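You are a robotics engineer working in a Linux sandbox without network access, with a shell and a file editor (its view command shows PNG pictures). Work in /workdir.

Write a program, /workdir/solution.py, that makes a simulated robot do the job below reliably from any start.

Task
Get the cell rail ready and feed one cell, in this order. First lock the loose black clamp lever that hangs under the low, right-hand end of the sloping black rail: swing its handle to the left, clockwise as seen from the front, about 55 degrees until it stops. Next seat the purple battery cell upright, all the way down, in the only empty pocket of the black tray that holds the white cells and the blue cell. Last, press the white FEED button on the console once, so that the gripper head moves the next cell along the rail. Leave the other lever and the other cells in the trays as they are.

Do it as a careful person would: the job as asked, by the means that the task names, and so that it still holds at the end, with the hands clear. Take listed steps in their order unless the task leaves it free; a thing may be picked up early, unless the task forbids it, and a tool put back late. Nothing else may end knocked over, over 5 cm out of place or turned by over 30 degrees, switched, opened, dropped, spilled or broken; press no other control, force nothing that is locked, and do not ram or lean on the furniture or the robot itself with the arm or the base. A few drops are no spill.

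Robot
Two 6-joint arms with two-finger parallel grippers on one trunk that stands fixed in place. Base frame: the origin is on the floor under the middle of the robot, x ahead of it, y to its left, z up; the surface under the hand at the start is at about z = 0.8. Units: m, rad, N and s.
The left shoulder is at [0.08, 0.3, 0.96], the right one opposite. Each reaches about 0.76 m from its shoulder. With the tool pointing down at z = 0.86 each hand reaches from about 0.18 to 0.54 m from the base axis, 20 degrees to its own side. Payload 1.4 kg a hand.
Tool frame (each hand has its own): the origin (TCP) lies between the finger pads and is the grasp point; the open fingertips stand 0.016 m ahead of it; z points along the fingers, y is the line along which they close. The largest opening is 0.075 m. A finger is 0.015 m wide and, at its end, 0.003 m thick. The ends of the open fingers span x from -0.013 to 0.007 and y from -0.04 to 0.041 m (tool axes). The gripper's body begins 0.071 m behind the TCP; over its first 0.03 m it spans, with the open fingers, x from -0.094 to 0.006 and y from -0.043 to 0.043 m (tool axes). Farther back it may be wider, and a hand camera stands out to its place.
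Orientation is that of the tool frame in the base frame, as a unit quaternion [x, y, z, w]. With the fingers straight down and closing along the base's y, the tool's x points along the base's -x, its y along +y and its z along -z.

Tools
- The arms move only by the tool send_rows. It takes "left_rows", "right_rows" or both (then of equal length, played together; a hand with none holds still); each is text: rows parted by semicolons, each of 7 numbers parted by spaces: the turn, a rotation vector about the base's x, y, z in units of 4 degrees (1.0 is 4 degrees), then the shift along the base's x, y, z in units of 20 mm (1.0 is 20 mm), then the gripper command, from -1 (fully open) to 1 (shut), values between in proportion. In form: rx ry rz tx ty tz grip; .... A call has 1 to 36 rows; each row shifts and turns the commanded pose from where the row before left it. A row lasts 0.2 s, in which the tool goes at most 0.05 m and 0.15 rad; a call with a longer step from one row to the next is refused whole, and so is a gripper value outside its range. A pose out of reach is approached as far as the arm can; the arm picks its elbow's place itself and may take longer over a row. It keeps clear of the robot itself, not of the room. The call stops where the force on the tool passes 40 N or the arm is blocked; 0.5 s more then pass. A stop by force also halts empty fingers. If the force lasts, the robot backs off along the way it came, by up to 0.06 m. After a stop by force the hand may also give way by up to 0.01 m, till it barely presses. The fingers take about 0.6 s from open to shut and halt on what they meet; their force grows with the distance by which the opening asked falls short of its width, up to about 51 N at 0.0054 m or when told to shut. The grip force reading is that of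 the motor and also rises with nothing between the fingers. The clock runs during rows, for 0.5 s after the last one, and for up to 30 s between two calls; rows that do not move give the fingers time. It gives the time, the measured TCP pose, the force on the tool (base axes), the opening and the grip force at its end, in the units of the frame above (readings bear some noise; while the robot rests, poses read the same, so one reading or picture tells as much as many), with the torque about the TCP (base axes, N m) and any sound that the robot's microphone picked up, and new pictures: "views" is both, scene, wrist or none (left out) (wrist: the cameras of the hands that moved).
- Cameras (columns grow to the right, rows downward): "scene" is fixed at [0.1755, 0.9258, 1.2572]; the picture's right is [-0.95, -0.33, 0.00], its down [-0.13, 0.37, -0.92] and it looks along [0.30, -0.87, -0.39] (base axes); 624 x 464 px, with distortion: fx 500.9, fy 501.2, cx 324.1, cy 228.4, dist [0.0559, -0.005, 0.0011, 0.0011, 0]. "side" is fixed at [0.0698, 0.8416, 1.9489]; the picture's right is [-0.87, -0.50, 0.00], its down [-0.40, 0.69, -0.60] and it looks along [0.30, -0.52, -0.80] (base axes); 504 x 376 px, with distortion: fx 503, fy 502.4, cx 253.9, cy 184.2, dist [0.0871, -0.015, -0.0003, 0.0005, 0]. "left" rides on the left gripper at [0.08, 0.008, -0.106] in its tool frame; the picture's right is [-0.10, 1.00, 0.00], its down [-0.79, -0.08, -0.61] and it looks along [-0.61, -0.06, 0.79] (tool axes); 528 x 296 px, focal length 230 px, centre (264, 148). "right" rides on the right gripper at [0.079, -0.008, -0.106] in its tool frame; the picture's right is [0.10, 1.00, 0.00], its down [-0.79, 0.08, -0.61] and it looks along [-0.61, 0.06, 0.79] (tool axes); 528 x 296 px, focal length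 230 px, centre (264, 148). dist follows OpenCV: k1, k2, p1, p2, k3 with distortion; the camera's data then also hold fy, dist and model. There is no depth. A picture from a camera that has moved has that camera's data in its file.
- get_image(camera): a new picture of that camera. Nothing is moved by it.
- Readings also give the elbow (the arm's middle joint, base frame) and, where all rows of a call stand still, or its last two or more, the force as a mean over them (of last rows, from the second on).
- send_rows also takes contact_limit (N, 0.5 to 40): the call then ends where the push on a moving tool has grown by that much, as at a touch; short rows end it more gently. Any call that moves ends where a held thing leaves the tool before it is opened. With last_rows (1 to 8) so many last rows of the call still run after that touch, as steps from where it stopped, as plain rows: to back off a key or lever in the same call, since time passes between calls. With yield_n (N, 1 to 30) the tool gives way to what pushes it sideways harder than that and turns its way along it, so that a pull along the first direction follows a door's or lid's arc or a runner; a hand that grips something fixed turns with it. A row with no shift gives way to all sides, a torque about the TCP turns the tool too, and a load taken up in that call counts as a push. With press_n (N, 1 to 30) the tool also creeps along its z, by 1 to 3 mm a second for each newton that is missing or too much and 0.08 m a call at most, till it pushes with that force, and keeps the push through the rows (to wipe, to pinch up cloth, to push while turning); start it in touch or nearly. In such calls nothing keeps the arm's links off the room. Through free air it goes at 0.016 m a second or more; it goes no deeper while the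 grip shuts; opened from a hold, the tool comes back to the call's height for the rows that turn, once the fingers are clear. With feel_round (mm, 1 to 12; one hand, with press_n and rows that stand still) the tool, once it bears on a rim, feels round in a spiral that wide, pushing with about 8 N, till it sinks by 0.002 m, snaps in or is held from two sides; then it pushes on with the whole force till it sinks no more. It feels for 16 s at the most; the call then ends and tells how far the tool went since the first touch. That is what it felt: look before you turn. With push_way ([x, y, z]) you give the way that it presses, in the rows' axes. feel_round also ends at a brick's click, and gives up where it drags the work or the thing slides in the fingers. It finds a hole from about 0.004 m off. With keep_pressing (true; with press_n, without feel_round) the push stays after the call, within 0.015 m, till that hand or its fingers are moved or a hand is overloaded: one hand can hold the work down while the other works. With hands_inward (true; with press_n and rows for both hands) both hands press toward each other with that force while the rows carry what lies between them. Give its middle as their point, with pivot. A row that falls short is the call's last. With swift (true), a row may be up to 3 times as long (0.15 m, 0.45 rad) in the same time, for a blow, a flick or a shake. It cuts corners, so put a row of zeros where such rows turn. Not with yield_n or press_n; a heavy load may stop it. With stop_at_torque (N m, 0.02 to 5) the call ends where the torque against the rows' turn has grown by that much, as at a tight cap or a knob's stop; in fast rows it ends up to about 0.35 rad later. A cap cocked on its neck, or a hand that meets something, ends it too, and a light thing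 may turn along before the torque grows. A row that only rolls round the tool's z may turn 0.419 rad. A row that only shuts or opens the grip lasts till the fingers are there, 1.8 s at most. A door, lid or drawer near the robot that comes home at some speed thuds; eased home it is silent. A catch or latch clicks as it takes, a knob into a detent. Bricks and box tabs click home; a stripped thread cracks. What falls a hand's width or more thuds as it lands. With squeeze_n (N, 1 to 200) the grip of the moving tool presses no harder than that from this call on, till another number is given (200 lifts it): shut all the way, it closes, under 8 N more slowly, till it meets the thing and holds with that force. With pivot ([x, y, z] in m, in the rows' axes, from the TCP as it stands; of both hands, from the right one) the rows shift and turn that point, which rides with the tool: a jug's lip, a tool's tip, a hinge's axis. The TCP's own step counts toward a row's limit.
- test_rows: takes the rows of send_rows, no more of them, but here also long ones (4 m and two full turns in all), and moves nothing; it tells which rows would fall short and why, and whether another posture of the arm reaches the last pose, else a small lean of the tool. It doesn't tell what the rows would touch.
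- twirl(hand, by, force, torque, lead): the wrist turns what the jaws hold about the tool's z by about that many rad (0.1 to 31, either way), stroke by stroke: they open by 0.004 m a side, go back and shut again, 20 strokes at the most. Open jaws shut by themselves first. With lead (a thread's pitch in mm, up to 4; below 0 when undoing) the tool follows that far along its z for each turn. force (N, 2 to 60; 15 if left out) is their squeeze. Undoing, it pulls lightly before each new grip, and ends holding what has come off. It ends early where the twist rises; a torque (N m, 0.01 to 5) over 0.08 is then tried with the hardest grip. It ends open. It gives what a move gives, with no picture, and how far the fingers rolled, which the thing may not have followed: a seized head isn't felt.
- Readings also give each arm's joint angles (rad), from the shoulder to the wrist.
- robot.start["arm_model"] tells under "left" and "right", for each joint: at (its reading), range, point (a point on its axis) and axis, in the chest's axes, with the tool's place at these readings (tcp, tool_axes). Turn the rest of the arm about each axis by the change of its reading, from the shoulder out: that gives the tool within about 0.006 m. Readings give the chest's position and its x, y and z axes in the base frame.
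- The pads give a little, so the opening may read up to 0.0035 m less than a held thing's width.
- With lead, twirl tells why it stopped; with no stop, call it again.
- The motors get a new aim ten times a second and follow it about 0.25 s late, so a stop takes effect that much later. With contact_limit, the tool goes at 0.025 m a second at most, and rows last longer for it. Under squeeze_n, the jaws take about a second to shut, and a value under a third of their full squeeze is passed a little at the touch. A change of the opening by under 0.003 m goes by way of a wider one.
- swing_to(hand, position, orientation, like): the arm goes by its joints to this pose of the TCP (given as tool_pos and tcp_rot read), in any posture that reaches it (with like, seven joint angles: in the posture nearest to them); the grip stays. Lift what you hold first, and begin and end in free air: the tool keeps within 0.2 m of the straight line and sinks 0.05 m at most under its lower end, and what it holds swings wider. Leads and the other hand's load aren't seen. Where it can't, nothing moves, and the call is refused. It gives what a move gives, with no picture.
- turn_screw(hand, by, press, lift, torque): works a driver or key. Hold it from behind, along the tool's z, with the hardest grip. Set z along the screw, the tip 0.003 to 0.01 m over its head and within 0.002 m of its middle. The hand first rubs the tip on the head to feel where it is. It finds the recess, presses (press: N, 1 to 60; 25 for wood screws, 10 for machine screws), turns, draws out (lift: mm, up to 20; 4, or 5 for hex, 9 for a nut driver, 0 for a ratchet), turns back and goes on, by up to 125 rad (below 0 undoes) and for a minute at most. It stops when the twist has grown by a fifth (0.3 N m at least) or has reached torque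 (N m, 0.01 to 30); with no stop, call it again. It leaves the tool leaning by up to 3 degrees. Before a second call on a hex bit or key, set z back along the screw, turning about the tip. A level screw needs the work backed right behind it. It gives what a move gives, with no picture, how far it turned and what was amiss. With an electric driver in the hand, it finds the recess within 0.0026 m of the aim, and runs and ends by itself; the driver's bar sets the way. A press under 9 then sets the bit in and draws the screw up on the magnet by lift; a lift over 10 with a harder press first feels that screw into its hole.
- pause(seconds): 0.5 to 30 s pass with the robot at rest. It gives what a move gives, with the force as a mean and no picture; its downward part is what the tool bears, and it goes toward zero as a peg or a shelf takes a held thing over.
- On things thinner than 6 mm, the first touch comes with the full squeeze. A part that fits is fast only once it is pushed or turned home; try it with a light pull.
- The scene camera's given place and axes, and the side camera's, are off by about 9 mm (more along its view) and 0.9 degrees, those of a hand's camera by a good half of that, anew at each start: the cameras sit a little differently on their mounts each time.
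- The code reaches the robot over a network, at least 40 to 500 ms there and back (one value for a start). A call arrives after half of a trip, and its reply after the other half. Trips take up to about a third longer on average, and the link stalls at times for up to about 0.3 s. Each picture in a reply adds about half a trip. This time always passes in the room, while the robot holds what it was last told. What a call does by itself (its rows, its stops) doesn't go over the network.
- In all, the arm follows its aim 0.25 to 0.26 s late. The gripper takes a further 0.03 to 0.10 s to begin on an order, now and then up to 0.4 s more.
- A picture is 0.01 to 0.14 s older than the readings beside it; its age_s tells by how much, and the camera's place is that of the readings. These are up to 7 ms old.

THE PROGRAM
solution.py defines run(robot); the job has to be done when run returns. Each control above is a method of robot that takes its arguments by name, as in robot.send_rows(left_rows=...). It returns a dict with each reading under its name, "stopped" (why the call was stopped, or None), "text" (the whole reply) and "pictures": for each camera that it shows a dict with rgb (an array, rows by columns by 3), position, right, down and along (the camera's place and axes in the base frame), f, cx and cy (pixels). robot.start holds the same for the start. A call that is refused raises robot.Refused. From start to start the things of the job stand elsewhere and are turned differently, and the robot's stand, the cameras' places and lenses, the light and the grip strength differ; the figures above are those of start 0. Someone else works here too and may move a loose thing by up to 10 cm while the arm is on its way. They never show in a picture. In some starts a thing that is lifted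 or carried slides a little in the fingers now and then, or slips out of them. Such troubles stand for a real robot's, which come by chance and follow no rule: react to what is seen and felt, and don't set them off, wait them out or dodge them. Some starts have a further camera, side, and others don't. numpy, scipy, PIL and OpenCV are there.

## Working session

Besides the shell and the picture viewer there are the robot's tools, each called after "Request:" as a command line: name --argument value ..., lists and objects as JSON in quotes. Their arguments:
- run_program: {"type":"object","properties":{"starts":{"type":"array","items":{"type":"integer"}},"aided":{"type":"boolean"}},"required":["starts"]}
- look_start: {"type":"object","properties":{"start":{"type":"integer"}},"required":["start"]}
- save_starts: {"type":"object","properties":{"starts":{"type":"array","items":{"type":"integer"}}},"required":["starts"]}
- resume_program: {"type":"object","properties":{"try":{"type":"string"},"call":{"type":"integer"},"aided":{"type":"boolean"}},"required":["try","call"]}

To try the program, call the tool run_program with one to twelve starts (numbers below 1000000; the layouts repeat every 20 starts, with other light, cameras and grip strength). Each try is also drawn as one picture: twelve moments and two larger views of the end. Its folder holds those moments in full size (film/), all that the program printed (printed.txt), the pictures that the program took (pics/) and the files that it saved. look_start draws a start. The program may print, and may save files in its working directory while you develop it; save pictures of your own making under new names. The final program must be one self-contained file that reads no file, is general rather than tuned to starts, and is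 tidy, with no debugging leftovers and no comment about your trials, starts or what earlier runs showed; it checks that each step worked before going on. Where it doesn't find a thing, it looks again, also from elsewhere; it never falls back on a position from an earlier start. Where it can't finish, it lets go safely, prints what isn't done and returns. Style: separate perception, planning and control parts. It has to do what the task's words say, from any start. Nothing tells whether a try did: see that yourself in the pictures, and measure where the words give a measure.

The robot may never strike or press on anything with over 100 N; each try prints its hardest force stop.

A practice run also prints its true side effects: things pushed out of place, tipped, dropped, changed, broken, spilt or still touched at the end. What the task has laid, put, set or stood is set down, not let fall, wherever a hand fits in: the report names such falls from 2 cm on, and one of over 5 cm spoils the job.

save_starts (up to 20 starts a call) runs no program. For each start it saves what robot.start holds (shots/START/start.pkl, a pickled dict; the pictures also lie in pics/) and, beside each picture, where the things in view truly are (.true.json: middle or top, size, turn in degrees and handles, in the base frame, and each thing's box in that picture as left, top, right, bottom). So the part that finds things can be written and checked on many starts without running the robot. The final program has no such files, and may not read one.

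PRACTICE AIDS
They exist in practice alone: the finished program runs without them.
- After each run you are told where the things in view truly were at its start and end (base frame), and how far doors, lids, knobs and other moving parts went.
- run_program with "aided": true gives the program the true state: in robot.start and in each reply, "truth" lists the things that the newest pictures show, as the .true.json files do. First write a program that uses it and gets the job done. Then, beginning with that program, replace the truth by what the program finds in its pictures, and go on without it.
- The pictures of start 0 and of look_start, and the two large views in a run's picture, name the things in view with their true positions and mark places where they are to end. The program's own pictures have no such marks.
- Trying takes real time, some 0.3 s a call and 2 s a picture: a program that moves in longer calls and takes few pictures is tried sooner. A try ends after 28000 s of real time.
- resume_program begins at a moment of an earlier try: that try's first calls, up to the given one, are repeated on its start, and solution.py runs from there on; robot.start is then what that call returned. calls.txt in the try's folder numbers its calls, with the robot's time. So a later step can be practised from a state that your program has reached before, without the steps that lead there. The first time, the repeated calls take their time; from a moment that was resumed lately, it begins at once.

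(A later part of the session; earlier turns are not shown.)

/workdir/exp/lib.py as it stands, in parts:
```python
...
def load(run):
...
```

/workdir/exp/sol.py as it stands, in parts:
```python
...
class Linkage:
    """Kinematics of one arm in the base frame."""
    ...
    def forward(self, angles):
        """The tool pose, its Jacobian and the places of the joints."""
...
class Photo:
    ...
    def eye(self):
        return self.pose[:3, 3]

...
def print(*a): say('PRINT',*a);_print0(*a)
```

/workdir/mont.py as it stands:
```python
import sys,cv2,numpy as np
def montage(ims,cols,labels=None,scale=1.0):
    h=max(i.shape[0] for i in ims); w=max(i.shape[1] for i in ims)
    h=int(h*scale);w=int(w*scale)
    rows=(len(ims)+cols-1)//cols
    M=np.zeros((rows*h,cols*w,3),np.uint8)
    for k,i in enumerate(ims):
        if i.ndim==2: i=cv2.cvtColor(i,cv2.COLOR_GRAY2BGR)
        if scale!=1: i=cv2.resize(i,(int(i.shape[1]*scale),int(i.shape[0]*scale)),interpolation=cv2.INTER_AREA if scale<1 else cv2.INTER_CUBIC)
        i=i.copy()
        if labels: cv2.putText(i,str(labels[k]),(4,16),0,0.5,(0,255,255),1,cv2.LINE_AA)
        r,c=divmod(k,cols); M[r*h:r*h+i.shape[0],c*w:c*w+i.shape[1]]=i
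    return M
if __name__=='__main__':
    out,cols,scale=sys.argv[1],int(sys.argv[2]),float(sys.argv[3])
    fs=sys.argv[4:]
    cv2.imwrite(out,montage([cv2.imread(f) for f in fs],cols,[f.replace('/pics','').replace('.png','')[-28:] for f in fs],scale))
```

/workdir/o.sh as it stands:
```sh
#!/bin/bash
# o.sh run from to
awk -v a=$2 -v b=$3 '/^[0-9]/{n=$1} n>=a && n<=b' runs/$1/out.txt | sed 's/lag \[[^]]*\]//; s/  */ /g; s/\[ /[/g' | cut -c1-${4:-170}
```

Request:
run_program --starts '[32,21,23,26,27,28,29,30]' --aided true

```text
start 32: the program ran to its end; ended at 136 s after 58 calls; force stops 0; side effects: none; picture: runs/013_start32/film.png
truly, at the start (base frame, m): right black clamp lever middle [0.801, -0.383, 0.982], turned to 55.0 degrees (shut 0.0, open 55.0); purple returned cell middle [0.275, -0.277, 0.811], turned -65.0 degrees; black infeed tray pocket eight top [0.411, -0.097, 0.803], turned -90.0 degrees; white feed button middle [0.517, -0.179, 0.857], slid to -0.0 (shut 0.0, open 0.003); green cycle button middle [0.517, -0.299, 0.857], slid to -0.0 (shut 0.0, open 0.003); black reset button middle [0.517, -0.339, 0.857], slid to -0.0 (shut 0.0, open 0.003); yellow label button middle [0.517, -0.259, 0.857], slid to -0.0 (shut 0.0, open 0.003); tester contact pin middle [0.522, 0.338, 0.854], slid to -0.0 (shut 0.0, open 0.004); blue push button middle [0.517, -0.219, 0.857], slid to -0.0 (shut 0.0, open 0.003); red tester probe middle [0.522, 0.23, 0.856], slid to 0.0 (shut 0.0, open 0.013); red emergency stop middle [0.517, -0.392, 0.877], slid to 0.0 (shut 0.0, open 0.006); labelled cell middle [0.466, 0.129, 0.838], turned -27.0 degrees; red main switch middle [0.571, -0.392, 0.862], turned to 90.0 degrees (shut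 0.0, open 90.0); orange charge button middle [0.52, 0.452, 0.845], slid to -0.0 (shut 0.0, open 0.003); green finished tray middle [0.409, 0.11, 0.813], turned -90.0 degrees; new cell middle [0.373, -0.097, 0.838], turned -61.0 degrees
truly, at the end (base frame, m): right black clamp lever middle [0.801, -0.366, 0.979], turned to -0.0 degrees (shut 0.0, open 55.0); purple returned cell middle [0.41, -0.098, 0.838], turned -24.0 degrees; black infeed tray pocket eight top [0.411, -0.097, 0.803], turned -90.0 degrees; white feed button middle [0.517, -0.179, 0.857], slid to -0.0 (shut 0.0, open 0.003); tester contact pin middle [0.522, 0.338, 0.854], slid to -0.0 (shut 0.0, open 0.004); red tester probe middle [0.522, 0.23, 0.856], slid to 0.0 (shut 0.0, open 0.013); labelled cell middle [0.466, 0.129, 0.838], turned -27.0 degrees; orange charge button middle [0.52, 0.452, 0.845], slid to -0.0 (shut 0.0, open 0.003); green finished tray middle [0.409, 0.11, 0.813], turned -90.0 degrees; green cycle button middle [0.517, -0.299, 0.857], slid to -0.0 (shut 0.0, open 0.003); labelled cell middle [0.428, 0.091, 0.838], turned -161.0 degrees; black reset button middle [0.517, -0.339, 0.857], slid to -0.0 (shut 0.0, open 0.003); yellow label button middle [0.517, -0.259, 0.857], slid to -0.0 (shut 0.0, open 0.003); red emergency stop middle [0.517, -0.392, 0.877], slid to 0.0 (shut 0.0, open 0.006); green test button middle [0.603, 0.222, 0.845], slid to -0.0 (shut 0.0, open 0.003); labelled cell middle [0.466, 0.091, 0.838], turned -136.0 degrees
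truly, parts that move: right black clamp lever turns from 0 (shut) to 55 (open) degrees: 55 at the start, -0 to 55 on the way, -0 at the end; white feed button slides from 0 (shut) to 3 (open) mm: -0 at the start, -0 to 3 on the way, -0 at the end; green cycle button slides from 0 (shut) to 3 (open) mm: -0 at the start, -0 to -0 on the way, -0 at the end; black reset button slides from 0 (shut) to 3 (open) mm: -0 at the start, -0 to -0 on the way, -0 at the end; yellow label button slides from 0 (shut) to 3 (open) mm: -0 at the start, -0 to -0 on the way, -0 at the end; tester contact pin slides from 0 (shut) to 4 (open) mm: -0 at the start, -0 to -0 on the way, -0 at the end; blue push button slides from 0 (shut) to 3 (open) mm: -0 at the start, -0 to -0 on the way, -0 at the end; red tester probe slides from 0 (shut) to 13 (open) mm: 0 at the start, 0 to 0 on the way, 0 at the end
Done: lock the clamp lever.
Done: seat the purple cell.
Done: press FEED.

start 21: the program ran to its end; ended at 97 s after 42 calls; force stops 0; side effects: none; picture: runs/013_start21/film.png
truly, at the start (base frame, m): right black clamp lever middle [0.801, -0.283, 0.982], turned to 55.0 degrees (shut 0.0, open 55.0); purple returned cell middle [0.287, -0.221, 0.835], turned 16.0 degrees; black infeed tray pocket eight top [0.473, 0.003, 0.803], turned -90.0 degrees; white feed button middle [0.517, -0.079, 0.857], slid to -0.0 (shut 0.0, open 0.003); red emergency stop middle [0.517, -0.292, 0.877], slid to 0.0 (shut 0.0, open 0.006); red tester probe middle [0.522, 0.33, 0.856], slid to 0.0 (shut 0.0, open 0.013); black reset button middle [0.517, -0.239, 0.857], slid to -0.0 (shut 0.0, open 0.003); green finished tray middle [0.471, 0.21, 0.813], turned -90.0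 degrees; labelled cell middle [0.49, 0.191, 0.838], turned -161.0 degrees; green cycle button middle [0.517, -0.199, 0.857], slid to -0.0 (shut 0.0, open 0.003); labelled cell middle [0.528, 0.229, 0.838], turned -27.0 degrees; red main switch middle [0.571, -0.292, 0.862], turned to 90.0 degrees (shut 0.0, open 90.0); labelled cell middle [0.528, 0.191, 0.838], turned -136.0 degrees; yellow label button middle [0.517, -0.159, 0.857], slid to -0.0 (shut 0.0, open 0.003); new cell middle [0.435, 0.117, 0.838], turned -110.0 degrees; new cell middle [0.473, 0.117, 0.838], turned 129.0 degrees
truly, at the end (base frame, m): right black clamp lever middle [0.801, -0.266, 0.979], turned to -0.0 degrees (shut 0.0, open 55.0); purple returned cell middle [0.472, 0.003, 0.838], turned 34.0 degrees; black infeed tray pocket eight top [0.473, 0.003, 0.803], turned -90.0 degrees; white feed button middle [0.517, -0.079, 0.857], slid to -0.0 (shut 0.0, open 0.003); red tester probe middle [0.522, 0.33, 0.856], slid to 0.0 (shut 0.0, open 0.013); green finished tray middle [0.471, 0.21, 0.813], turned -90.0 degrees; labelled cell middle [0.49, 0.191, 0.838], turned -161.0 degrees; labelled cell middle [0.528, 0.229, 0.838], turned -27.0 degrees; labelled cell middle [0.528, 0.191, 0.838], turned -136.0 degrees; new cell middle [0.435, 0.117, 0.838], turned -110.0 degrees; new cell middle [0.473, 0.117, 0.838], turned 129.0 degrees; green test button middle [0.603, 0.322, 0.845], slid to -0.0 (shut 0.0, open 0.003); red emergency stop middle [0.517, -0.292, 0.877], slid to 0.0 (shut 0.0, open 0.006); new cell middle [0.435, 0.079, 0.838], turned 94.0 degrees; new cell middle [0.473, 0.079, 0.838], turned 46.0 degrees; black reset button middle [0.517, -0.239, 0.857], slid to -0.0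 (shut 0.0, open 0.003)
truly, parts that move: right black clamp lever turns from 0 (shut) to 55 (open) degrees: 55 at the start, -0 to 55 on the way, -0 at the end; white feed button slides from 0 (shut) to 3 (open) mm: -0 at the start, -0 to 3 on the way, -0 at the end; red emergency stop slides from 0 (shut) to 6 (open) mm: 0 at the start, 0 to 0 on the way, 0 at the end; red tester probe slides from 0 (shut) to 13 (open) mm: 0 at the start, 0 to 0 on the way, 0 at the end; black reset button slides from 0 (shut) to 3 (open) mm: -0 at the start, -0 to -0 on the way, -0 at the end; green cycle button slides from 0 (shut) to 3 (open) mm: -0 at the start, -0 to -0 on the way, -0 at the end; red main switch turns from 0 (shut) to 90 (open) degrees: 90 at the start, 90 to 90 on the way, 90 at the end; yellow label button slides from 0 (shut) to 3 (open) mm: -0 at the start, -0 to -0 on the way, -0 at the end
Done: lock the clamp lever.
Done: seat the purple cell.
Done: press FEED.

start 23: the program ran to its end; ended at 200 s after 55 calls; force stops 0; side effects: none; picture: runs/013_start23/film.png
truly, at the start (base frame, m): right black clamp lever middle [0.801, -0.383, 0.982], turned to 55.0 degrees (shut 0.0, open 55.0); purple returned cell middle [0.294, -0.104, 0.835], turned -63.0 degrees; black infeed tray pocket eight top [0.499, -0.097, 0.803], turned -90.0 degrees; white feed button middle [0.517, -0.179, 0.857], slid to -0.0 (shut 0.0, open 0.003); green cycle button middle [0.517, -0.299, 0.857], slid to -0.0 (shut 0.0, open 0.003); black reset button middle [0.517, -0.339, 0.857], slid to -0.0 (shut 0.0, open 0.003); yellow label button middle [0.517, -0.259, 0.857], slid to -0.0 (shut 0.0, open 0.003); tester contact pin middle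 [0.522, 0.338, 0.854], slid to -0.0 (shut 0.0, open 0.004); red tester probe middle [0.522, 0.23, 0.856], slid to 0.0 (shut 0.0, open 0.013); blue push button middle [0.517, -0.219, 0.857], slid to -0.0 (shut 0.0, open 0.003); red emergency stop middle [0.517, -0.392, 0.877], slid to 0.0 (shut 0.0, open 0.006); orange charge button middle [0.52, 0.452, 0.845], slid to -0.0 (shut 0.0, open 0.003); red main switch middle [0.571, -0.392, 0.862], turned to 90.0 degrees (shut 0.0, open 90.0); new cell middle [0.461, -0.097, 0.838], turned -61.0 degrees; green test button middle [0.603, 0.222, 0.845], slid to -0.0 (shut 0.0, open 0.003); green finished tray middle [0.497, 0.11, 0.813], turned -90.0 degrees
truly, at the end (base frame, m): right black clamp lever middle [0.801, -0.366, 0.979], turned to -0.0 degrees (shut 0.0, open 55.0); purple returned cell middle [0.561, -0.124, 0.811], turned 119.0 degrees; black infeed tray pocket eight top [0.499, -0.097, 0.803], turned -90.0 degrees; white feed button middle [0.517, -0.179, 0.857], slid to -0.0 (shut 0.0, open 0.003); tester contact pin middle [0.522, 0.338, 0.854], slid to -0.0 (shut 0.0, open 0.004); red tester probe middle [0.522, 0.23, 0.856], slid to 0.0 (shut 0.0, open 0.013); new cell middle [0.461, -0.097, 0.838], turned -61.0 degrees; blue push button middle [0.517, -0.219, 0.857], slid to -0.0 (shut 0.0, open 0.003); new cell middle [0.461, -0.059, 0.838], turned -99.0 degrees; yellow label button middle [0.517, -0.259, 0.857], slid to -0.0 (shut 0.0, open 0.003); blue returned cell middle [0.499, -0.059, 0.838], turned -70.0 degrees; new cell middle [0.461, -0.021, 0.838], turned 94.0 degrees; orange charge button middle [0.52, 0.452, 0.845], slid to -0.0 (shut 0.0, open 0.003); new cell middle [0.499, -0.021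, 0.838], turned 46.0 degrees; green cycle button middle [0.517, -0.299, 0.857], slid to -0.0 (shut 0.0, open 0.003); black infeed tray middle [0.48, -0.04, 0.813], turned -90.0 degrees
truly, parts that move: right black clamp lever turns from 0 (shut) to 55 (open) degrees: 55 at the start, -0 to 55 on the way, -0 at the end; white feed button slides from 0 (shut) to 3 (open) mm: -0 at the start, -0 to -0 on the way, -0 at the end; green cycle button slides from 0 (shut) to 3 (open) mm: -0 at the start, -0 to -0 on the way, -0 at the end; black reset button slides from 0 (shut) to 3 (open) mm: -0 at the start, -0 to -0 on the way, -0 at the end; yellow label button slides from 0 (shut) to 3 (open) mm: -0 at the start, -0 to -0 on the way, -0 at the end; tester contact pin slides from 0 (shut) to 4 (open) mm: -0 at the start, -0 to -0 on the way, -0 at the end; red tester probe slides from 0 (shut) to 13 (open) mm: 0 at the start, 0 to 0 on the way, 0 at the end; blue push button slides from 0 (shut) to 3 (open) mm: -0 at the start, -0 to -0 on the way, -0 at the end
Done: lock the clamp lever.
Starting again with the cell: the hand cannot get at it.
Starting again with the cell: the hand cannot get at it.
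Starting again with the cell: the hand cannot get at it.
Starting again with the cell: the hand cannot get at it.
Starting again with the cell: the hand cannot get at it.
Not done: seat the purple cell, press FEED (the black tray with one empty pocket was not found).
The hand could not be cleared away (there is no free way for the hand).

start 26: the program ran to its end; ended at 173 s after 72 calls; force stops 0; side effects: none; picture: runs/013_start26/film.png
truly, at the start (base frame, m): right black clamp lever middle [0.801, -0.383, 0.982], turned to 55.0 degrees (shut 0.0, open 55.0); purple returned cell middle [0.283, -0.15, 0.835], turned 0.0 degrees; black infeed tray pocket eight top [0.413, -0.097, 0.803], turned -90.0 degrees; white feed button middle [0.517, -0.179, 0.857], slid to -0.0 (shut 0.0, open 0.003); green cycle button middle [0.517, -0.299, 0.857], slid to -0.0 (shut 0.0, open 0.003); black reset button middle [0.517, -0.339, 0.857], slid to -0.0 (shut 0.0, open 0.003); yellow label button middle [0.517, -0.259, 0.857], slid to -0.0 (shut 0.0, open 0.003); tester contact pin middle [0.522, 0.338, 0.854], slid to -0.0 (shut 0.0, open 0.004); red tester probe middle [0.522, 0.23, 0.856], slid to 0.0 (shut 0.0, open 0.013); blue push button middle [0.517, -0.219, 0.857], slid to -0.0 (shut 0.0, open 0.003); red emergency stop middle [0.517, -0.392, 0.877], slid to 0.0 (shut 0.0, open 0.006); labelled cell middle [0.468, 0.129, 0.838], turned -27.0 degrees; red main switch middle [0.571, -0.392, 0.862], turned to 90.0 degrees (shut 0.0, open 90.0); green finished tray middle [0.411, 0.11, 0.813], turned -90.0 degrees; new cell middle [0.375, -0.097, 0.838], turned -61.0 degrees; labelled cell middle [0.43, 0.091, 0.838], turned -161.0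 degrees
truly, at the end (base frame, m): right black clamp lever middle [0.801, -0.366, 0.979], turned to -0.0 degrees (shut 0.0, open 55.0); purple returned cell middle [0.414, -0.097, 0.838], turned -4.0 degrees; black infeed tray pocket eight top [0.414, -0.097, 0.803], turned -90.0 degrees; white feed button middle [0.517, -0.179, 0.857], slid to -0.0 (shut 0.0, open 0.003); tester contact pin middle [0.522, 0.338, 0.854], slid to -0.0 (shut 0.0, open 0.004); red tester probe middle [0.522, 0.23, 0.856], slid to 0.0 (shut 0.0, open 0.013); labelled cell middle [0.468, 0.129, 0.838], turned -27.0 degrees; green finished tray middle [0.411, 0.11, 0.813], turned -90.0 degrees; labelled cell middle [0.43, 0.091, 0.838], turned -161.0 degrees; green test button middle [0.603, 0.222, 0.845], slid to -0.0 (shut 0.0, open 0.003); labelled cell middle [0.468, 0.091, 0.838], turned -136.0 degrees; green cycle button middle [0.517, -0.299, 0.857], slid to -0.0 (shut 0.0, open 0.003); black reset button middle [0.517, -0.339, 0.857], slid to -0.0 (shut 0.0, open 0.003); yellow label button middle [0.517, -0.259, 0.857], slid to -0.0 (shut 0.0, open 0.003); red emergency stop middle [0.517, -0.392, 0.877], slid to 0.0 (shut 0.0, open 0.006); blue push button middle [0.517, -0.219, 0.857], slid to -0.0 (shut 0.0, open 0.003)
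truly, parts that move: right black clamp lever turns from 0 (shut) to 55 (open) degrees: 55 at the start, -0 to 55 on the way, -0 at the end; white feed button slides from 0 (shut) to 3 (open) mm: -0 at the start, -0 to 3 on the way, -0 at the end; green cycle button slides from 0 (shut) to 3 (open) mm: -0 at the start, -0 to -0 on the way, -0 at the end; black reset button slides from 0 (shut) to 3 (open) mm: -0 at the start, -0 to -0 on the way, -0 at the end; yellow label button slides from 0 (shut) to 3 (open) mm: -0 at the start, -0 to -0 on the way, -0 at the end; tester contact pin slides from 0 (shut) to 4 (open) mm: -0 at the start, -0 to -0 on the way, -0 at the end; red tester probe slides from 0 (shut) to 13 (open) mm: 0 at the start, 0 to 0 on the way, 0 at the end; blue push button slides from 0 (shut) to 3 (open) mm: -0 at the start, -0 to -0 on the way, -0 at the end
Done: lock the clamp lever.
Done: seat the purple cell.
Done: press FEED.

start 27: the program ran to its end; ended at 280 s after 125 calls; force stops 0; side effects: none; picture: runs/013_start27/film.png
truly, at the start (base frame, m): right black clamp lever middle [0.801, -0.383, 0.982], turned to 55.0 degrees (shut 0.0, open 55.0); purple returned cell middle [0.349, -0.24, 0.835], turned 43.0 degrees; black infeed tray pocket eight top [0.595, -0.097, 0.803], turned -90.0 degrees; white feed button middle [0.517, -0.179, 0.857], slid to -0.0 (shut 0.0, open 0.003); green cycle button middle [0.517, -0.299, 0.857], slid to -0.0 (shut 0.0, open 0.003); yellow label button middle [0.517, -0.259, 0.857], slid to -0.0 (shut 0.0, open 0.003); black reset button middle [0.517, -0.339, 0.857], slid to -0.0 (shut 0.0, open 0.003); tester contact pin middle [0.522, 0.338, 0.854], slid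 to -0.0 (shut 0.0, open 0.004); red tester probe middle [0.522, 0.23, 0.856], slid to 0.0 (shut 0.0, open 0.013); blue push button middle [0.517, -0.219, 0.857], slid to -0.0 (shut 0.0, open 0.003); red emergency stop middle [0.517, -0.392, 0.877], slid to 0.0 (shut 0.0, open 0.006); red main switch middle [0.571, -0.392, 0.862], turned to 90.0 degrees (shut 0.0, open 90.0); orange charge button middle [0.52, 0.452, 0.845], slid to -0.0 (shut 0.0, open 0.003); green test button middle [0.603, 0.222, 0.845], slid to -0.0 (shut 0.0, open 0.003); red charger probe middle [0.518, 0.521, 0.856], slid to 0.0 (shut 0.0, open 0.013); new cell middle [0.557, -0.097, 0.838], turned -61.0 degrees
truly, at the end (base frame, m): right black clamp lever middle [0.801, -0.366, 0.979], turned to -0.0 degrees (shut 0.0, open 55.0); purple returned cell middle [0.595, -0.097, 0.838], turned 56.0 degrees; black infeed tray pocket eight top [0.595, -0.097, 0.803], turned -90.0 degrees; white feed button middle [0.517, -0.179, 0.857], slid to -0.0 (shut 0.0, open 0.003); tester contact pin middle [0.522, 0.338, 0.854], slid to -0.0 (shut 0.0, open 0.004); red tester probe middle [0.522, 0.23, 0.856], slid to 0.0 (shut 0.0, open 0.013); orange charge button middle [0.52, 0.452, 0.845], slid to -0.0 (shut 0.0, open 0.003); green test button middle [0.603, 0.222, 0.845], slid to -0.0 (shut 0.0, open 0.003); green cycle button middle [0.517, -0.299, 0.857], slid to -0.0 (shut 0.0, open 0.003); yellow label button middle [0.517, -0.259, 0.857], slid to -0.0 (shut 0.0, open 0.003); black reset button middle [0.517, -0.339, 0.857], slid to -0.0 (shut 0.0, open 0.003); red emergency stop middle [0.517, -0.392, 0.877], slid to 0.0 (shut 0.0, open 0.006); blue push button middle [0.517, -0.219, 0.857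], slid to -0.0 (shut 0.0, open 0.003); red charger probe middle [0.518, 0.521, 0.856], slid to 0.0 (shut 0.0, open 0.013); green finished tray middle [0.593, 0.11, 0.813], turned -90.0 degrees; red main switch middle [0.571, -0.392, 0.862], turned to 90.0 degrees (shut 0.0, open 90.0)
truly, parts that move: right black clamp lever turns from 0 (shut) to 55 (open) degrees: 55 at the start, -0 to 55 on the way, -0 at the end; white feed button slides from 0 (shut) to 3 (open) mm: -0 at the start, -0 to 3 on the way, -0 at the end; green cycle button slides from 0 (shut) to 3 (open) mm: -0 at the start, -0 to -0 on the way, -0 at the end; yellow label button slides from 0 (shut) to 3 (open) mm: -0 at the start, -0 to -0 on the way, -0 at the end; black reset button slides from 0 (shut) to 3 (open) mm: -0 at the start, -0 to -0 on the way, -0 at the end; tester contact pin slides from 0 (shut) to 4 (open) mm: -0 at the start, -0 to -0 on the way, -0 at the end; red tester probe slides from 0 (shut) to 13 (open) mm: 0 at the start, 0 to 0 on the way, 0 at the end; blue push button slides from 0 (shut) to 3 (open) mm: -0 at the start, -0 to -0 on the way, -0 at the end
Done: lock the clamp lever.
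Starting again with the cell: it does not go into the pocket.
Done: seat the purple cell.
Done: press FEED.

start 28: the program ran to its end; ended at 101 s after 46 calls; force stops 0; side effects: none; picture: runs/013_start28/film.png
truly, at the start (base frame, m): right black clamp lever middle [0.801, -0.383, 0.982], turned to 55.0 degrees (shut 0.0, open 55.0); purple returned cell middle [0.315, -0.229, 0.835], turned -104.0 degrees; black infeed tray pocket eight top [0.512, -0.097, 0.803], turned -90.0 degrees; white feed button middle [0.517, -0.179, 0.857], slid to -0.0 (shut 0.0, open 0.003); green cycle button middle [0.517, -0.299, 0.857], slid to -0.0 (shut 0.0, open 0.003); black reset button middle [0.517, -0.339, 0.857], slid to -0.0 (shut 0.0, open 0.003); yellow label button middle [0.517, -0.259, 0.857], slid to -0.0 (shut 0.0, open 0.003); tester contact pin middle [0.522, 0.338, 0.854], slid to -0.0 (shut 0.0, open 0.004); red tester probe middle [0.522, 0.23, 0.856], slid to 0.0 (shut 0.0, open 0.013); blue push button middle [0.517, -0.219, 0.857], slid to -0.0 (shut 0.0, open 0.003); red emergency stop middle [0.517, -0.392, 0.877], slid to 0.0 (shut 0.0, open 0.006); red main switch middle [0.571, -0.392, 0.862], turned to 90.0 degrees (shut 0.0, open 90.0); orange charge button middle [0.52, 0.452, 0.845], slid to -0.0 (shut 0.0, open 0.003); green test button middle [0.603, 0.222, 0.845], slid to -0.0 (shut 0.0, open 0.003); new cell middle [0.474, -0.097, 0.838], turned -61.0 degrees; green finished tray middle [0.51, 0.11, 0.813], turned -90.0 degrees
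truly, at the end (base frame, m): right black clamp lever middle [0.801, -0.366, 0.979], turned to -0.0 degrees (shut 0.0, open 55.0); purple returned cell middle [0.512, -0.097, 0.838], turned -95.0 degrees; black infeed tray pocket eight top [0.512, -0.097, 0.803], turned -90.0 degrees; white feed button middle [0.517, -0.179, 0.857], slid to -0.0 (shut 0.0, open 0.003); tester contact pin middle [0.522, 0.338, 0.854], slid to -0.0 (shut 0.0, open 0.004); red tester probe middle [0.522, 0.23, 0.856], slid to 0.0 (shut 0.0, open 0.013); orange charge button middle [0.52, 0.452, 0.845], slid to -0.0 (shut 0.0, open 0.003); green cycle button middle [0.517, -0.299, 0.857], slid to -0.0 (shut 0.0, open 0.003); green test button middle [0.603, 0.222, 0.845], slid to -0.0 (shut 0.0, open 0.003); yellow label button middle [0.517, -0.259, 0.857], slid to -0.0 (shut 0.0, open 0.003); black reset button middle [0.517, -0.339, 0.857], slid to -0.0 (shut 0.0, open 0.003); red emergency stop middle [0.517, -0.392, 0.877], slid to 0.0 (shut 0.0, open 0.006); green finished tray middle [0.51, 0.11, 0.813], turned -90.0 degrees; blue push button middle [0.517, -0.219, 0.857], slid to -0.0 (shut 0.0, open 0.003); labelled cell middle [0.567, 0.129, 0.838], turned -27.0 degrees; labelled cell middle [0.529, 0.091, 0.838], turned -161.0 degrees
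truly, parts that move: right black clamp lever turns from 0 (shut) to 55 (open) degrees: 55 at the start, -0 to 55 on the way, -0 at the end; white feed button slides from 0 (shut) to 3 (open) mm: -0 at the start, -0 to 3 on the way, -0 at the end; green cycle button slides from 0 (shut) to 3 (open) mm: -0 at the start, -0 to -0 on the way, -0 at the end; black reset button slides from 0 (shut) to 3 (open) mm: -0 at the start, -0 to -0 on the way, -0 at the end; yellow label button slides from 0 (shut) to 3 (open) mm: -0 at the start, -0 to -0 on the way, -0 at the end; tester contact pin slides from 0 (shut) to 4 (open) mm: -0 at the start, -0 to -0 on the way, -0 at the end; red tester probe slides from 0 (shut) to 13 (open) mm: 0 at the start, 0 to 0 on the way, 0 at the end; blue push button slides from 0 (shut) to 3 (open) mm: -0 at the start, -0 to -0 on the way, -0 at the end
Done: lock the clamp lever.
Done: seat the purple cell.
Done: press FEED.

start 29: the program ran to its end; ended at 94 s after 40 calls; force stops 0; side effects: none; picture: runs/013_start29/film.png
truly, at the start (base frame, m): right black clamp lever middle [0.801, -0.433, 0.982], turned to 55.0 degrees (shut 0.0, open 55.0); purple returned cell middle [0.291, -0.367, 0.835], turned 63.0 degrees; black infeed tray pocket eight top [0.428, -0.147, 0.803], turned -90.0 degrees; white feed button middle [0.517, -0.229, 0.857], slid to -0.0 (shut 0.0, open 0.003); yellow label button middle [0.517, -0.309, 0.857], slid to -0.0 (shut 0.0, open 0.003); blue push button middle [0.517, -0.269, 0.857], slid to -0.0 (shut 0.0, open 0.003); tester contact pin middle [0.522, 0.288, 0.854], slid to -0.0 (shut 0.0, open 0.004); green cycle button middle [0.517, -0.349, 0.857], slid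 to -0.0 (shut 0.0, open 0.003); black reset button middle [0.517, -0.389, 0.857], slid to -0.0 (shut 0.0, open 0.003); new cell middle [0.39, -0.147, 0.838], turned -61.0 degrees; red emergency stop middle [0.517, -0.442, 0.877], slid to 0.0 (shut 0.0, open 0.006); new cell middle [0.39, -0.109, 0.838], turned -99.0 degrees; blue returned cell middle [0.428, -0.109, 0.838], turned -70.0 degrees; red charger probe middle [0.518, 0.471, 0.856], slid to 0.0 (shut 0.0, open 0.013); black infeed tray middle [0.409, -0.09, 0.813], turned -90.0 degrees; red main switch middle [0.571, -0.442, 0.862], turned to 90.0 degrees (shut 0.0, open 90.0)
truly, at the end (base frame, m): right black clamp lever middle [0.801, -0.416, 0.979], turned to -0.0 degrees (shut 0.0, open 55.0); purple returned cell middle [0.427, -0.148, 0.838], turned 101.0 degrees; black infeed tray pocket eight top [0.428, -0.147, 0.803], turned -90.0 degrees; white feed button middle [0.517, -0.229, 0.857], slid to -0.0 (shut 0.0, open 0.003); tester contact pin middle [0.522, 0.288, 0.854], slid to -0.0 (shut 0.0, open 0.004); red tester probe middle [0.522, 0.18, 0.856], slid to 0.0 (shut 0.0, open 0.013); red charger probe middle [0.518, 0.471, 0.856], slid to 0.0 (shut 0.0, open 0.013); new cell middle [0.39, -0.147, 0.838], turned -61.0 degrees; black charge dial middle [0.597, 0.422, 0.849], turned to 0.0 degrees (shut 0.0, open 90.0); yellow label button middle [0.517, -0.309, 0.857], slid to -0.0 (shut 0.0, open 0.003); blue push button middle [0.517, -0.269, 0.857], slid to -0.0 (shut 0.0, open 0.003); labelled cell middle [0.483, 0.079, 0.838], turned -27.0 degrees; green test button middle [0.603, 0.172, 0.845], slid to -0.0 (shut 0.0, open 0.003); green cycle button middle [0.517, -0.349, 0.857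], slid to -0.0 (shut 0.0, open 0.003); new cell middle [0.39, -0.109, 0.838], turned -99.0 degrees; amber charger hood middle [0.518, 0.523, 0.873], turned to -0.0 degrees (shut 0.0, open 80.0)
truly, parts that move: right black clamp lever turns from 0 (shut) to 55 (open) degrees: 55 at the start, -0 to 55 on the way, -0 at the end; white feed button slides from 0 (shut) to 3 (open) mm: -0 at the start, -0 to 3 on the way, -0 at the end; yellow label button slides from 0 (shut) to 3 (open) mm: -0 at the start, -0 to -0 on the way, -0 at the end; blue push button slides from 0 (shut) to 3 (open) mm: -0 at the start, -0 to -0 on the way, -0 at the end; tester contact pin slides from 0 (shut) to 4 (open) mm: -0 at the start, -0 to -0 on the way, -0 at the end; green cycle button slides from 0 (shut) to 3 (open) mm: -0 at the start, -0 to -0 on the way, -0 at the end; black reset button slides from 0 (shut) to 3 (open) mm: -0 at the start, -0 to -0 on the way, -0 at the end; red emergency stop slides from 0 (shut) to 6 (open) mm: 0 at the start, 0 to 0 on the way, 0 at the end
Done: lock the clamp lever.
Done: seat the purple cell.
Done: press FEED.

start 30: the program ran to its end; ended at 100 s after 44 calls; force stops 0; side effects: none; picture: runs/013_start30/film.png
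truly, at the start (base frame, m): right black clamp lever middle [0.801, 0.217, 0.982], turned to 55.0 degrees (shut 0.0, open 55.0); purple returned cell middle [0.274, 0.31, 0.835], turned -148.0 degrees; black infeed tray pocket eight top [0.441, 0.503, 0.803], turned -90.0 degrees; white feed button middle [0.517, 0.421, 0.857], slid to -0.0 (shut 0.0, open 0.003); green cycle button middle [0.517, 0.301, 0.857], slid to -0.0 (shut 0.0, open 0.003); black reset button middle [0.517, 0.261, 0.857], slid to -0.0 (shut 0.0, open 0.003); yellow label button middle [0.517, 0.341, 0.857], slid to -0.0 (shut 0.0, open 0.003); blue push button middle [0.517, 0.381, 0.857], slid to -0.0 (shut 0.0, open 0.003); red emergency stop middle [0.517, 0.208, 0.877], slid to 0.0 (shut 0.0, open 0.006); red air valve middle [0.544, -0.312, 0.935], turned to 90.0 degrees (shut 0.0, open 90.0); black pressure knob middle [0.544, -0.357, 0.942], turned to 250.0 degrees (shut 0.0, open 300.0); red main switch middle [0.571, 0.208, 0.862], turned to 90.0 degrees (shut 0.0, open 90.0); new cell middle [0.403, 0.503, 0.838], turned -61.0 degrees; sponge middle [0.525, -0.15, 0.816]; new cell middle [0.403, 0.541, 0.838], turned -99.0 degrees; blue returned cell middle [0.441, 0.541, 0.838], turned -70.0 degrees
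truly, at the end (base frame, m): right black clamp lever middle [0.801, 0.234, 0.979], turned to -0.0 degrees (shut 0.0, open 55.0); purple returned cell middle [0.44, 0.503, 0.838], turned -156.0 degrees; black infeed tray pocket eight top [0.441, 0.503, 0.803], turned -90.0 degrees; white feed button middle [0.517, 0.421, 0.857], slid to -0.0 (shut 0.0, open 0.003); red air valve middle [0.544, -0.312, 0.935], turned to 90.0 degrees (shut 0.0, open 90.0); black pressure knob middle [0.544, -0.357, 0.942], turned to 250.0 degrees (shut 0.0, open 300.0); green cycle button middle [0.517, 0.301, 0.857], slid to -0.0 (shut 0.0, open 0.003); black reset button middle [0.517, 0.261, 0.857], slid to -0.0 (shut 0.0, open 0.003); yellow label button middle [0.517, 0.341, 0.857], slid to -0.0 (shut 0.0, open 0.003); red emergency stop middle [0.517, 0.208, 0.877], slid to 0.0 (shut 0.0, open 0.006); blue push button middle [0.517, 0.381, 0.857], slid to -0.0 (shut 0.0, open 0.003); new cell middle [0.403, 0.503, 0.838], turned -61.0 degrees; red main switch middle [0.571, 0.208, 0.862], turned to 90.0 degrees (shut 0.0, open 90.0); new cell middle [0.403, 0.541, 0.838], turned -99.0 degrees; sponge middle [0.525, -0.15, 0.816]; blue returned cell middle [0.441, 0.541, 0.838], turned -70.0 degrees
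truly, parts that move: right black clamp lever turns from 0 (shut) to 55 (open) degrees: 55 at the start, -0 to 55 on the way, -0 at the end; white feed button slides from 0 (shut) to 3 (open) mm: -0 at the start, -0 to 3 on the way, -0 at the end; green cycle button slides from 0 (shut) to 3 (open) mm: -0 at the start, -0 to -0 on the way, -0 at the end; black reset button slides from 0 (shut) to 3 (open) mm: -0 at the start, -0 to -0 on the way, -0 at the end; yellow label button slides from 0 (shut) to 3 (open) mm: -0 at the start, -0 to -0 on the way, -0 at the end; blue push button slides from 0 (shut) to 3 (open) mm: -0 at the start, -0 to -0 on the way, -0 at the end; red emergency stop slides from 0 (shut) to 6 (open) mm: 0 at the start, 0 to 0 on the way, 0 at the end; red air valve turns from 0 (shut) to 90 (open) degrees: 90 at the start, 90 to 90 on the way, 90 at the end
Done: lock the clamp lever.
Done: seat the purple cell.
Done: press FEED.
```

```bash
cd /workdir && ./o.sh 013_start23 21 34 150| grep -v "marks\|follow_tray"; echo; ./o.sh 013_start27 24 36 150 | grep -v "marks\|follow_tray"
```

```text
21 move<travel<pick_up 58.7 at [-225.4 75.3 90.9] err [-1.4 1.4 -1.4] [0. 0.5 0.1] w 59.8 
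 follow_cell [-221.3 75.6 35.1] ax [0. 0. 57.] true-err [1.7 0.6 0.1] tilt 0 vs 0.0 46/48
22 move<pick_up<seat_cell 61.2 at [-220.5 75.1 53.6] err [2.3 0.6 1.1] [-0. -0.1 0.1] w 59.8 
 follow_cell [-221. 75.7 35.5] ax [0. 0. 57.] true-err [2. 0.7 0.5] tilt 0 vs 0.0 46/48
23 move<pick_up<seat_cell 63.3 at [-220.9 74.9 53.5] err [1.6 0.3 0.8] [-0. -0.2 -0.5] w 59.8 
 follow_cell [-221.1 76. 35.5] ax [0. 0. 57.] true-err [1.9 1. 0.5] tilt 0 vs 0.0 46/48
24 grip<pick_up<seat_cell 65.5 at [-221.1 74.6 55.2] err [1.4 0.1 2.4] [0.3 -0.5 -0.3] w 20.2 
 follow_hold [21. 0.6 58.1] lean 20.6 foot [-220.8 75.6 -6.5] true-err [2.3 1.5 -6.5] tilt 0 vs 0.3 20/33
25 move<pick_up<seat_cell 67.7 at [-221. 75.2 74.5] err [0.1 0.6 -0.7] [-0.3 0. 0. ] w 20.2 
 follow_hold [15.2 0.9 60. ] lean 15.0 foot [-216.1 79.9 13.1] true-err [3.3 2.7 -6.1] tilt 0 vs 5.5 28/29 26/31
26 move<travel<deliver 72.5 at [-18.7 81.2 105.8] err [-0.1 -0.1 1. ] [-0.3 -0.3 0.1] w 20.2 
 follow_hold [15.2 0.4 60.1] lean 15.0 foot [-17.6 81.2 43.9] true-err [3.2 1.5 -8.1] tilt 5 vs 0.6 21/32
27 move<hover<deliver 75.1 at [-18.5 81.8 93.5] err [0.1 0.4 -0.5] [-0.4 -0.3 -0. ] w 20.2 
 follow_hold [15.2 0.2 60. ] lean 15.0 foot [-17.4 81.5 31.6] true-err [3.4 0.8 -8.4] tilt 5 vs 0.6 21/32
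28 enter_pocket<deliver<seat_cell 77.6 at [-17.6 81.9 79.5] err [0.9 0.1 4.6] [0.2 -0.4 -0.2] w 20.2 
 follow_hold [15.2 0.2 60. ] lean 15.0 foot [-16.1 81.8 17.6] true-err [3.5 1. -8.4] tilt 5 vs 0.8 
29 lower_and_release<deliver<seat_cell 79.9 at [-18.1 81.5 79.6] err [-0.5 -0.4 14.7] [0.4 -0.6 0. ] w 20.2 
 follow_hold [15.2 0.2 60. ] lean 15.0 foot [-15.9 82. 17.7] true-err [3.3 0.9 -8.3] tilt 4 vs 1.3 
30 lower_and_release<deliver<seat_cell 81.8 at [-18.1 81.6 80.2] err [0. 0.1 0.6] [0.1 -0.1 0. ] w 20.2 
31 grip<lower_and_release<deliver<seat_cell 83.4 at [-18.6 81.1 78.5] err [-0.5 -0.4 -1.1] [0.1 0. 0. ] w 30.2 
32 move<lower_and_release<deliver 85.8 at [-18.8 81.4 115.3] err [-0.2 0.3 -3.2] [0.1 0.4 -0.1] w 30.2 
33 move<travel<look_at 87.5 at [-19. 81.6 115.3] err [-0.2 0.2 0. ] [0. -0.1 -0. ] w 30.2 
34 move<travel<look_at 89.8 at [-18. 18.4 136.3] err [1.5 2.5 3.4] [0.2 -0.5 -0.2] w 60.3 
 seated_cell None 8/32

24 move<pick_up<seat_cell 61.1 at [-165.7 -59.6 53.6] err [1.1 0.5 1.4] [0.2 -0.5 0. ] w 59.8 
 follow_cell [-165. -59.8 35.1] ax [0. 0. 57.] true-err [3. 1.2 0.1] tilt 0 vs 0.0 46/48
25 grip<pick_up<seat_cell 62.7 at [-165.7 -59.7 53.4] err [1.1 0.4 1.2] [0.2 -0.1 0. ] w 20.2 
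 follow_hold [26. 0. 46.1] lean 30.2 foot [-165.1 -59.5 0.4] true-err [2.9 0.4 0.4] tilt 0 vs 0.1 29/29
26 move<pick_up<seat_cell 64.5 at [-167.7 -60.1 73.7] err [-2. -0.4 0.3] [0. -0.2 -0. ] w 20.2 
 follow_hold [25.9 0. 45.9] lean 30.2 foot [-166.9 -59.9 21. ] true-err [3. 1.1 1. ] tilt 0 vs 0.2 27/29
27 move<travel<deliver 69.2 at [75. 79.8 88. ] err [-2.4 -2. -7.7] [-0.4 1. -0.3] w 20.2 
 follow_hold [26.1 0. 46.2] lean 30.2 foot [74.6 79.8 34.9] true-err [1.2 1.1 -1.1] tilt 1 vs 1.1 22/29
28 move<hover<deliver 70.9 at [76.2 81.9 83.9] err [-1.2 0.3 -1.1] [0.1 0.3 0. ] w 20.2 
 follow_hold [26.2 -0.1 46.3] lean 30.2 foot [76.5 82.3 30.8] true-err [1.6 0.4 -1.2] tilt 0 vs 0.2 26/31
29 move<hover<deliver 72.7 at [78.9 82.9 86.9] err [1.5 1.3 1.8] [0. -0.4 0.1] w 20.2 
 follow_hold [26.1 0. 46.2] lean 30.2 foot [79.8 83.6 33.9] true-err [1.5 0.5 -1.1] tilt 0 vs 0.4 25/30
30 move<hover<deliver 74.5 at [75.9 81.6 82.7] err [-1.6 0.4 -2.4] [-0.1 0.4 0. ] w 20.2 
 follow_hold [28.1 -0.3 49.7] lean 30.2 foot [76.1 81.8 25.6] true-err [1.3 1. -4.4] tilt 1 vs 0.4 30/31
31 move<hover<deliver 76.5 at [79.8 83. 94.7] err [2.2 1.4 5.6] [0. -0.8 0. ] w 20.2 
 follow_hold [24.2 0.1 51.8] lean 25.7 foot [85. 85.8 37.9] true-err [3. 1.5 -4.3] tilt 0 vs 5.2 28/30 24/31
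32 move<hover<deliver 78.9 at [78.9 80.7 92. ] err [1.3 -0.5 2.8] [0.1 -0.5 -0.1] w 20.2 
 follow_hold [24.2 0.5 51.9] lean 25.7 foot [79.6 81.8 34.7] true-err [2.4 1.6 -5.3] tilt 4 vs 0.5 29/32
33 move<hover<deliver 80.7 at [73.9 78.3 78.8] err [-3.5 -2.6 -10.5] [-0.5 1.4 -0.2] w 20.2 
 follow_hold [24.2 0.5 51.9] lean 25.7 foot [72.9 78.6 21.5] true-err [1.7 1.9 -5.5] tilt 6 vs 1.5 
34 move<hover<deliver 83.1 at [77.3 79.6 86.9] err [-0.2 -1.4 -2.4] [-0.2 0.3 0. ] w 20.2 
 follow_hold [24.2 0.3 52. ] lean 25.7 foot [77.5 80. 29.5] true-err [2.6 1.2 -5.5] tilt 5 vs 0.4 22/32
35 move<hover<deliver 84.9 at [79.1 80.8 97.3] err [1.8 -0.2 7.9] [0.3 -0.6 -0.1] w 20.2 
 follow_hold [24.2 0.4 52. ] lean 25.7 foot [80.1 81.9 39.9] true-err [2.8 1.7 -5.1] tilt 4 vs 0.7 27/31
36 move<hover<deliver 86.8 at [76.6 81.1 83.5] err [-0.8 0. -5.8] [-0.1 0.4 -0.2] w 20.2 
 follow_hold [24.2 0.2 51.9] lean 25.7 foot [76.6 81.6 26.3] true-err [1.8 1.7 -5.7] tilt 5 vs 0.4 23/31
```

```bash
cd /workdir/exp && cat > t14.py <<'P'
from lib import *
np.set_printoptions(precision=0,linewidth=200,formatter={'float':lambda v:f'{v:4.0f}'})
run=sys.argv[1];L=pickle.load(open(f'/workdir/runs/{run}/log.pkl','rb'))
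for i in range(int(sys.argv[2]),int(sys.argv[3])):
    r=L[i];h=r['hand'];dq=r['q']-L[i-1]['q'];jr=np.array(r[h+'_joint angles'])[[0,1,3,4,5,6]]
    print(i,r['who'][2][:6] if len(r['who'])>2 else '','dq',dq[:5]*1e3,'drag',r['drag'][:5],'lag',r['lag'][:5]*1e3,'ik-rd',(r['q']-jr)[1:4]*1e3,'q3 %.2f'%r['q'][2])
P
python3 t14.py 013_start27 20 52
```

```text
20 travel dq [ -15   -7  256 -421    6] drag [  -1    1    1   -1    1] lag [  -1    8   10   -6    5] ik-rd [   1   -0   -1] q3 1.90
21 travel dq [ -40 -289  496 -647   -4] drag [  -0    1   -1    1   -0] lag [   0   -1   -6    7   -1] ik-rd [  -0    0   -0] q3 2.40
22 pick_u dq [   5   93  101 -189   -2] drag [   1    1    1   -1   -1] lag [   2   -0   11  -10   -1] ik-rd [   1   -0   -1] q3 2.50
23 pick_u dq [   1  -16   -3   -5   -1] drag [   1   -1   -1   -1   -1] lag [   3  -11   -6   -5   -2] ik-rd [   1   -2    2] q3 2.50
24 pick_u dq [   1    5    1   -0   -1] drag [   1    1   -1    1   -1] lag [   2    7   -9    9   -1] ik-rd [   1   -1    1] q3 2.50
25 seat_c dq [  -1    3   -3    5   -1] drag [   1    1   -1    1   -1] lag [   3    5   -6    4   -0] ik-rd [  -1   -1   -1] q3 2.49
26 pick_u dq [  -0  -58  -43   97    0] drag [   0   -1   -1    1   -1] lag [   2  -11  -13    4   -1] ik-rd [  -1    0   -1] q3 2.45
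27 travel dq [ 149 1076 -1579  522  -40] drag [   1   -1    1   -1   -1] lag [   3  -29   16  -22   -0] ik-rd [   3   -4    1] q3 0.87
28 hover dq [   1   -9   38  -42   -4] drag [   1   -1    1   -1   -1] lag [   3  -23   10  -18    1] ik-rd [   2   -3    3] q3 0.91
29 hover dq [  -2    3  -12   -0    1] drag [  -1    1   -1   -1   -1] lag [  -1   -2    0  -16   -2] ik-rd [   3   -8    7] q3 0.90
30 hover dq [  -2   -2   15    0   -1] drag [  -1   -1    1    1   -1] lag [  -2  -23    8   -7   -1] ik-rd [   1   -3    3] q3 0.91
31 hover dq [  -0   -2  -35   18   -1] drag [  -1    1   -1   -1   -1] lag [  -4    3    3  -16   -4] ik-rd [   1   -3    2] q3 0.88
32 hover dq [  -1  138 -273  216    6] drag [  -1    1   -1    1    1] lag [  -2   11  -14    6    4] ik-rd [  -4    7   -6] q3 0.60
33 hover dq [   4   18    6   12    4] drag [   1    1    0    1    1] lag [   1   -8    1   -8    3] ik-rd [   2   -4    5] q3 0.61
34 hover dq [   1    1  -31    9   -2] drag [   1   -1    1   -1   -0] lag [   2  -31   17  -20    0] ik-rd [   5   -7    5] q3 0.58
35 hover dq [   0   -5  -26   13   -3] drag [   1   -1    1   -1   -1] lag [   4  -29   43  -34   -2] ik-rd [   1   -2   -0] q3 0.55
36 hover dq [   2   -7   62  -39    3] drag [   1   -1    1   -1    1] lag [   3  -23   -2   -5    5] ik-rd [  -2    4   -4] q3 0.62
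37 hover dq [  -1   -3   -5    6   -1] drag [  -0   -1    1   -1   -1] lag [   1  -25    2  -10   -4] ik-rd [  -3    5   -5] q3 0.61
38 hover dq [  -1   -1   -2    2    1] drag [   0   -1    1   -1    1] lag [   3  -25    1  -10    5] ik-rd [  -1    3   -3] q3 0.61
39 delive dq [   1  -20   82  -72   -0] drag [   1   -1    1   -1    1] lag [   2  -21   24  -24    5] ik-rd [   1   -5    2] q3 0.69
40 enter_ dq [   0   11  -83   64    1] drag [   1    1   -1    1    1] lag [   2   12  -20   11    4] ik-rd [   3   -7    3] q3 0.61
41 hover dq [  -6 -144  343 -276  -17] drag [  -1   -1    1   -1   -1] lag [  -3  -29   19  -25   -4] ik-rd [  -1    2    1] q3 0.95
42 hover dq [  -2   -8   -5    7   -0] drag [  -1   -1    1   -1   -1] lag [  -5  -33   22  -28   -6] ik-rd [   3   -3    2] q3 0.95
43 hover dq [   3  186 -411  309    9] drag [   1    1   -1    1    1] lag [  -0   31  -57   31    5] ik-rd [   4   -8    6] q3 0.53
44 hover dq [   1   53  -70   48    2] drag [   1    1   -1    1    1] lag [   3   -2  -15    4   10] ik-rd [  -3    8   -5] q3 0.47
45 hover dq [   1    4  -20   13    7] drag [   1   -1    1   -1    1] lag [   4  -37   29  -27    7] ik-rd [   3   -7    5] q3 0.45
46 hover dq [   2   -9   11   -8    4] drag [   1   -1    1   -1    1] lag [   5  -29   16  -19    5] ik-rd [   3   -7    4] q3 0.46
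47 delive dq [   0  -45  139 -100   -3] drag [   1   -1    1   -1    1] lag [   4  -19   22  -26    9] ik-rd [   0   -0   -1] q3 0.59
48 enter_ dq [  -1   17 -102   75    8] drag [  -1    1   -1    1    1] lag [  -0   10  -14    5    2] ik-rd [  -3    8   -6] q3 0.49
49 hover dq [  -1 -226  497 -354  -15] drag [  -1   -1    1   -1   -1] lag [  -3  -24    7  -21  -13] ik-rd [  -0   -1    1] q3 0.99
50 hover dq [  -0  112 -262  202  -10] drag [  -1    1   -1    1   -1] lag [  -2   11  -12    2   -3] ik-rd [   3   -7    4] q3 0.73
51 hover dq [   2   15    0    8    8] drag [   0    1   -1    1    1] lag [  -1    4  -16    4    3] ik-rd [   1   -2   -0] q3 0.73
```

```bash
cd /workdir/exp && cat > t15.py <<'P'
from lib import *
np.set_printoptions(precision=1,linewidth=200)
D=[]
for n,f in enumerate(sorted(glob.glob('/workdir/runs/01[1-9]_*/log.pkl'))):
    L=pickle.load(open(f,'rb'));K={h:Linkage(L[0],h) for h in('left','right')}
    for i in range(2,len(L)):
        r=L[i];h=r['hand']
        if 'move' not in r['who'][:2] or L[i-1]['hand']!=h: continue
        q=np.array(r[h+'_joint angles'])[[0,1,3,4,5,6]];_,J,pts=K[h].forward(q)
        D.append(dict(n=n,i=i,lag=r['lag']+r['q']-q,lagik=r['lag'],drag=r['drag'],dq=r['q']-L[i-1]['q'],Jz=J[2],J=J,held=abs(r[h+'_width']-.0202)<.002,q=q,pts=pts))
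pickle.dump(D,open('lag.pkl','wb'))
A=lambda k:np.array([d[k] for d in D])
lag,drag,dq,Jz,held,n=map(A,('lag','drag','dq','Jz','held','n'))
print(len(D))
for j in range(6):
  for nm,m in(('big',abs(dq[:,j])>.03),('small',abs(dq[:,j])<.03)):
    m=m&(abs(drag[:,j])==1)&(dq[:,j]*drag[:,j]>.003)
    d=drag[m,j];z=Jz[m,j];y=lag[m,j]*1e3
    s=''
    for X_ in(np.c_[d*0+1,d],np.c_[d*0+1,d,z,z*held[m],d*abs(z)]):
        c=np.linalg.lstsq(X_,y,rcond=None)[0];s+=f' {c} rms {np.std(y-X_@c):.1f} |'
    R=np.eye(n.max()+1)[n[m]];X_=np.c_[X_,R,R*d[:,None]];c=np.linalg.lstsq(X_,y,rcond=None)[0]
    print(j,nm,m.sum(),s,'per-run rms %.1f'%np.sqrt(((y-X_@c)**2).sum()/max(1,m.sum()-X_.shape[1]+2)))
P
python3 t15.py
```

```text
671
0 big 70  [0.3 2.8] rms 2.3 | [0.3 2.8 0.  0.  0. ] rms 2.3 | per-run rms 2.3
0 small 143  [0.4 2.2] rms 1.9 | [0.4 2.2 0.  0.  0. ] rms 1.9 | per-run rms 1.6
1 big 257  [-1.7 12.7] rms 5.8 | [ 0.1  4.3  4.5  4.8 18.6] rms 5.2 | per-run rms 5.1
1 small 112  [-5.2 13.1] rms 5.1 | [-5.   7.4 -6.3 10.1 12.4] rms 4.4 | per-run rms 4.7
2 big 312  [-3.3  7.7] rms 9.1 | [ 2.5  8.1 13.7 13.5 -1.9] rms 8.9 | per-run rms 8.9
2 small 72  [-4.  6.] rms 7.7 | [ 13.5  16.5  39.2  19.9 -30.7] rms 6.9 | per-run rms 8.8
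3 big 359  [-1.4  7.4] rms 6.8 | [-0.6  5.9 -6.  56.7 15.9] rms 6.3 | per-run rms 6.3
3 small 64  [-4.4  5.1] rms 5.9 | [ -0.6   6.6  49.5  10.2 -27.6] rms 5.4 | per-run rms 6.2
4 big 50  [-0.4  4.7] rms 2.7 | [ -0.4   4.2 -48.1 901.7  80.8] rms 2.7 | per-run rms 3.8
4 small 156  [0.2 3.7] rms 3.0 | [  -0.2    4.  -275.3  144.6  -88.4] rms 2.8 | per-run rms 2.7
5 big 88  [-0.4  5.3] rms 2.5 | [ -0.2   5.  -11.4  -9.9  57.7] rms 2.5 | per-run rms 2.5
5 small 110  [0.2 3. ] rms 2.4 | [   0.7    2.6   15.5 -729.9  120.3] rms 2.2 | per-run rms 2.1
```

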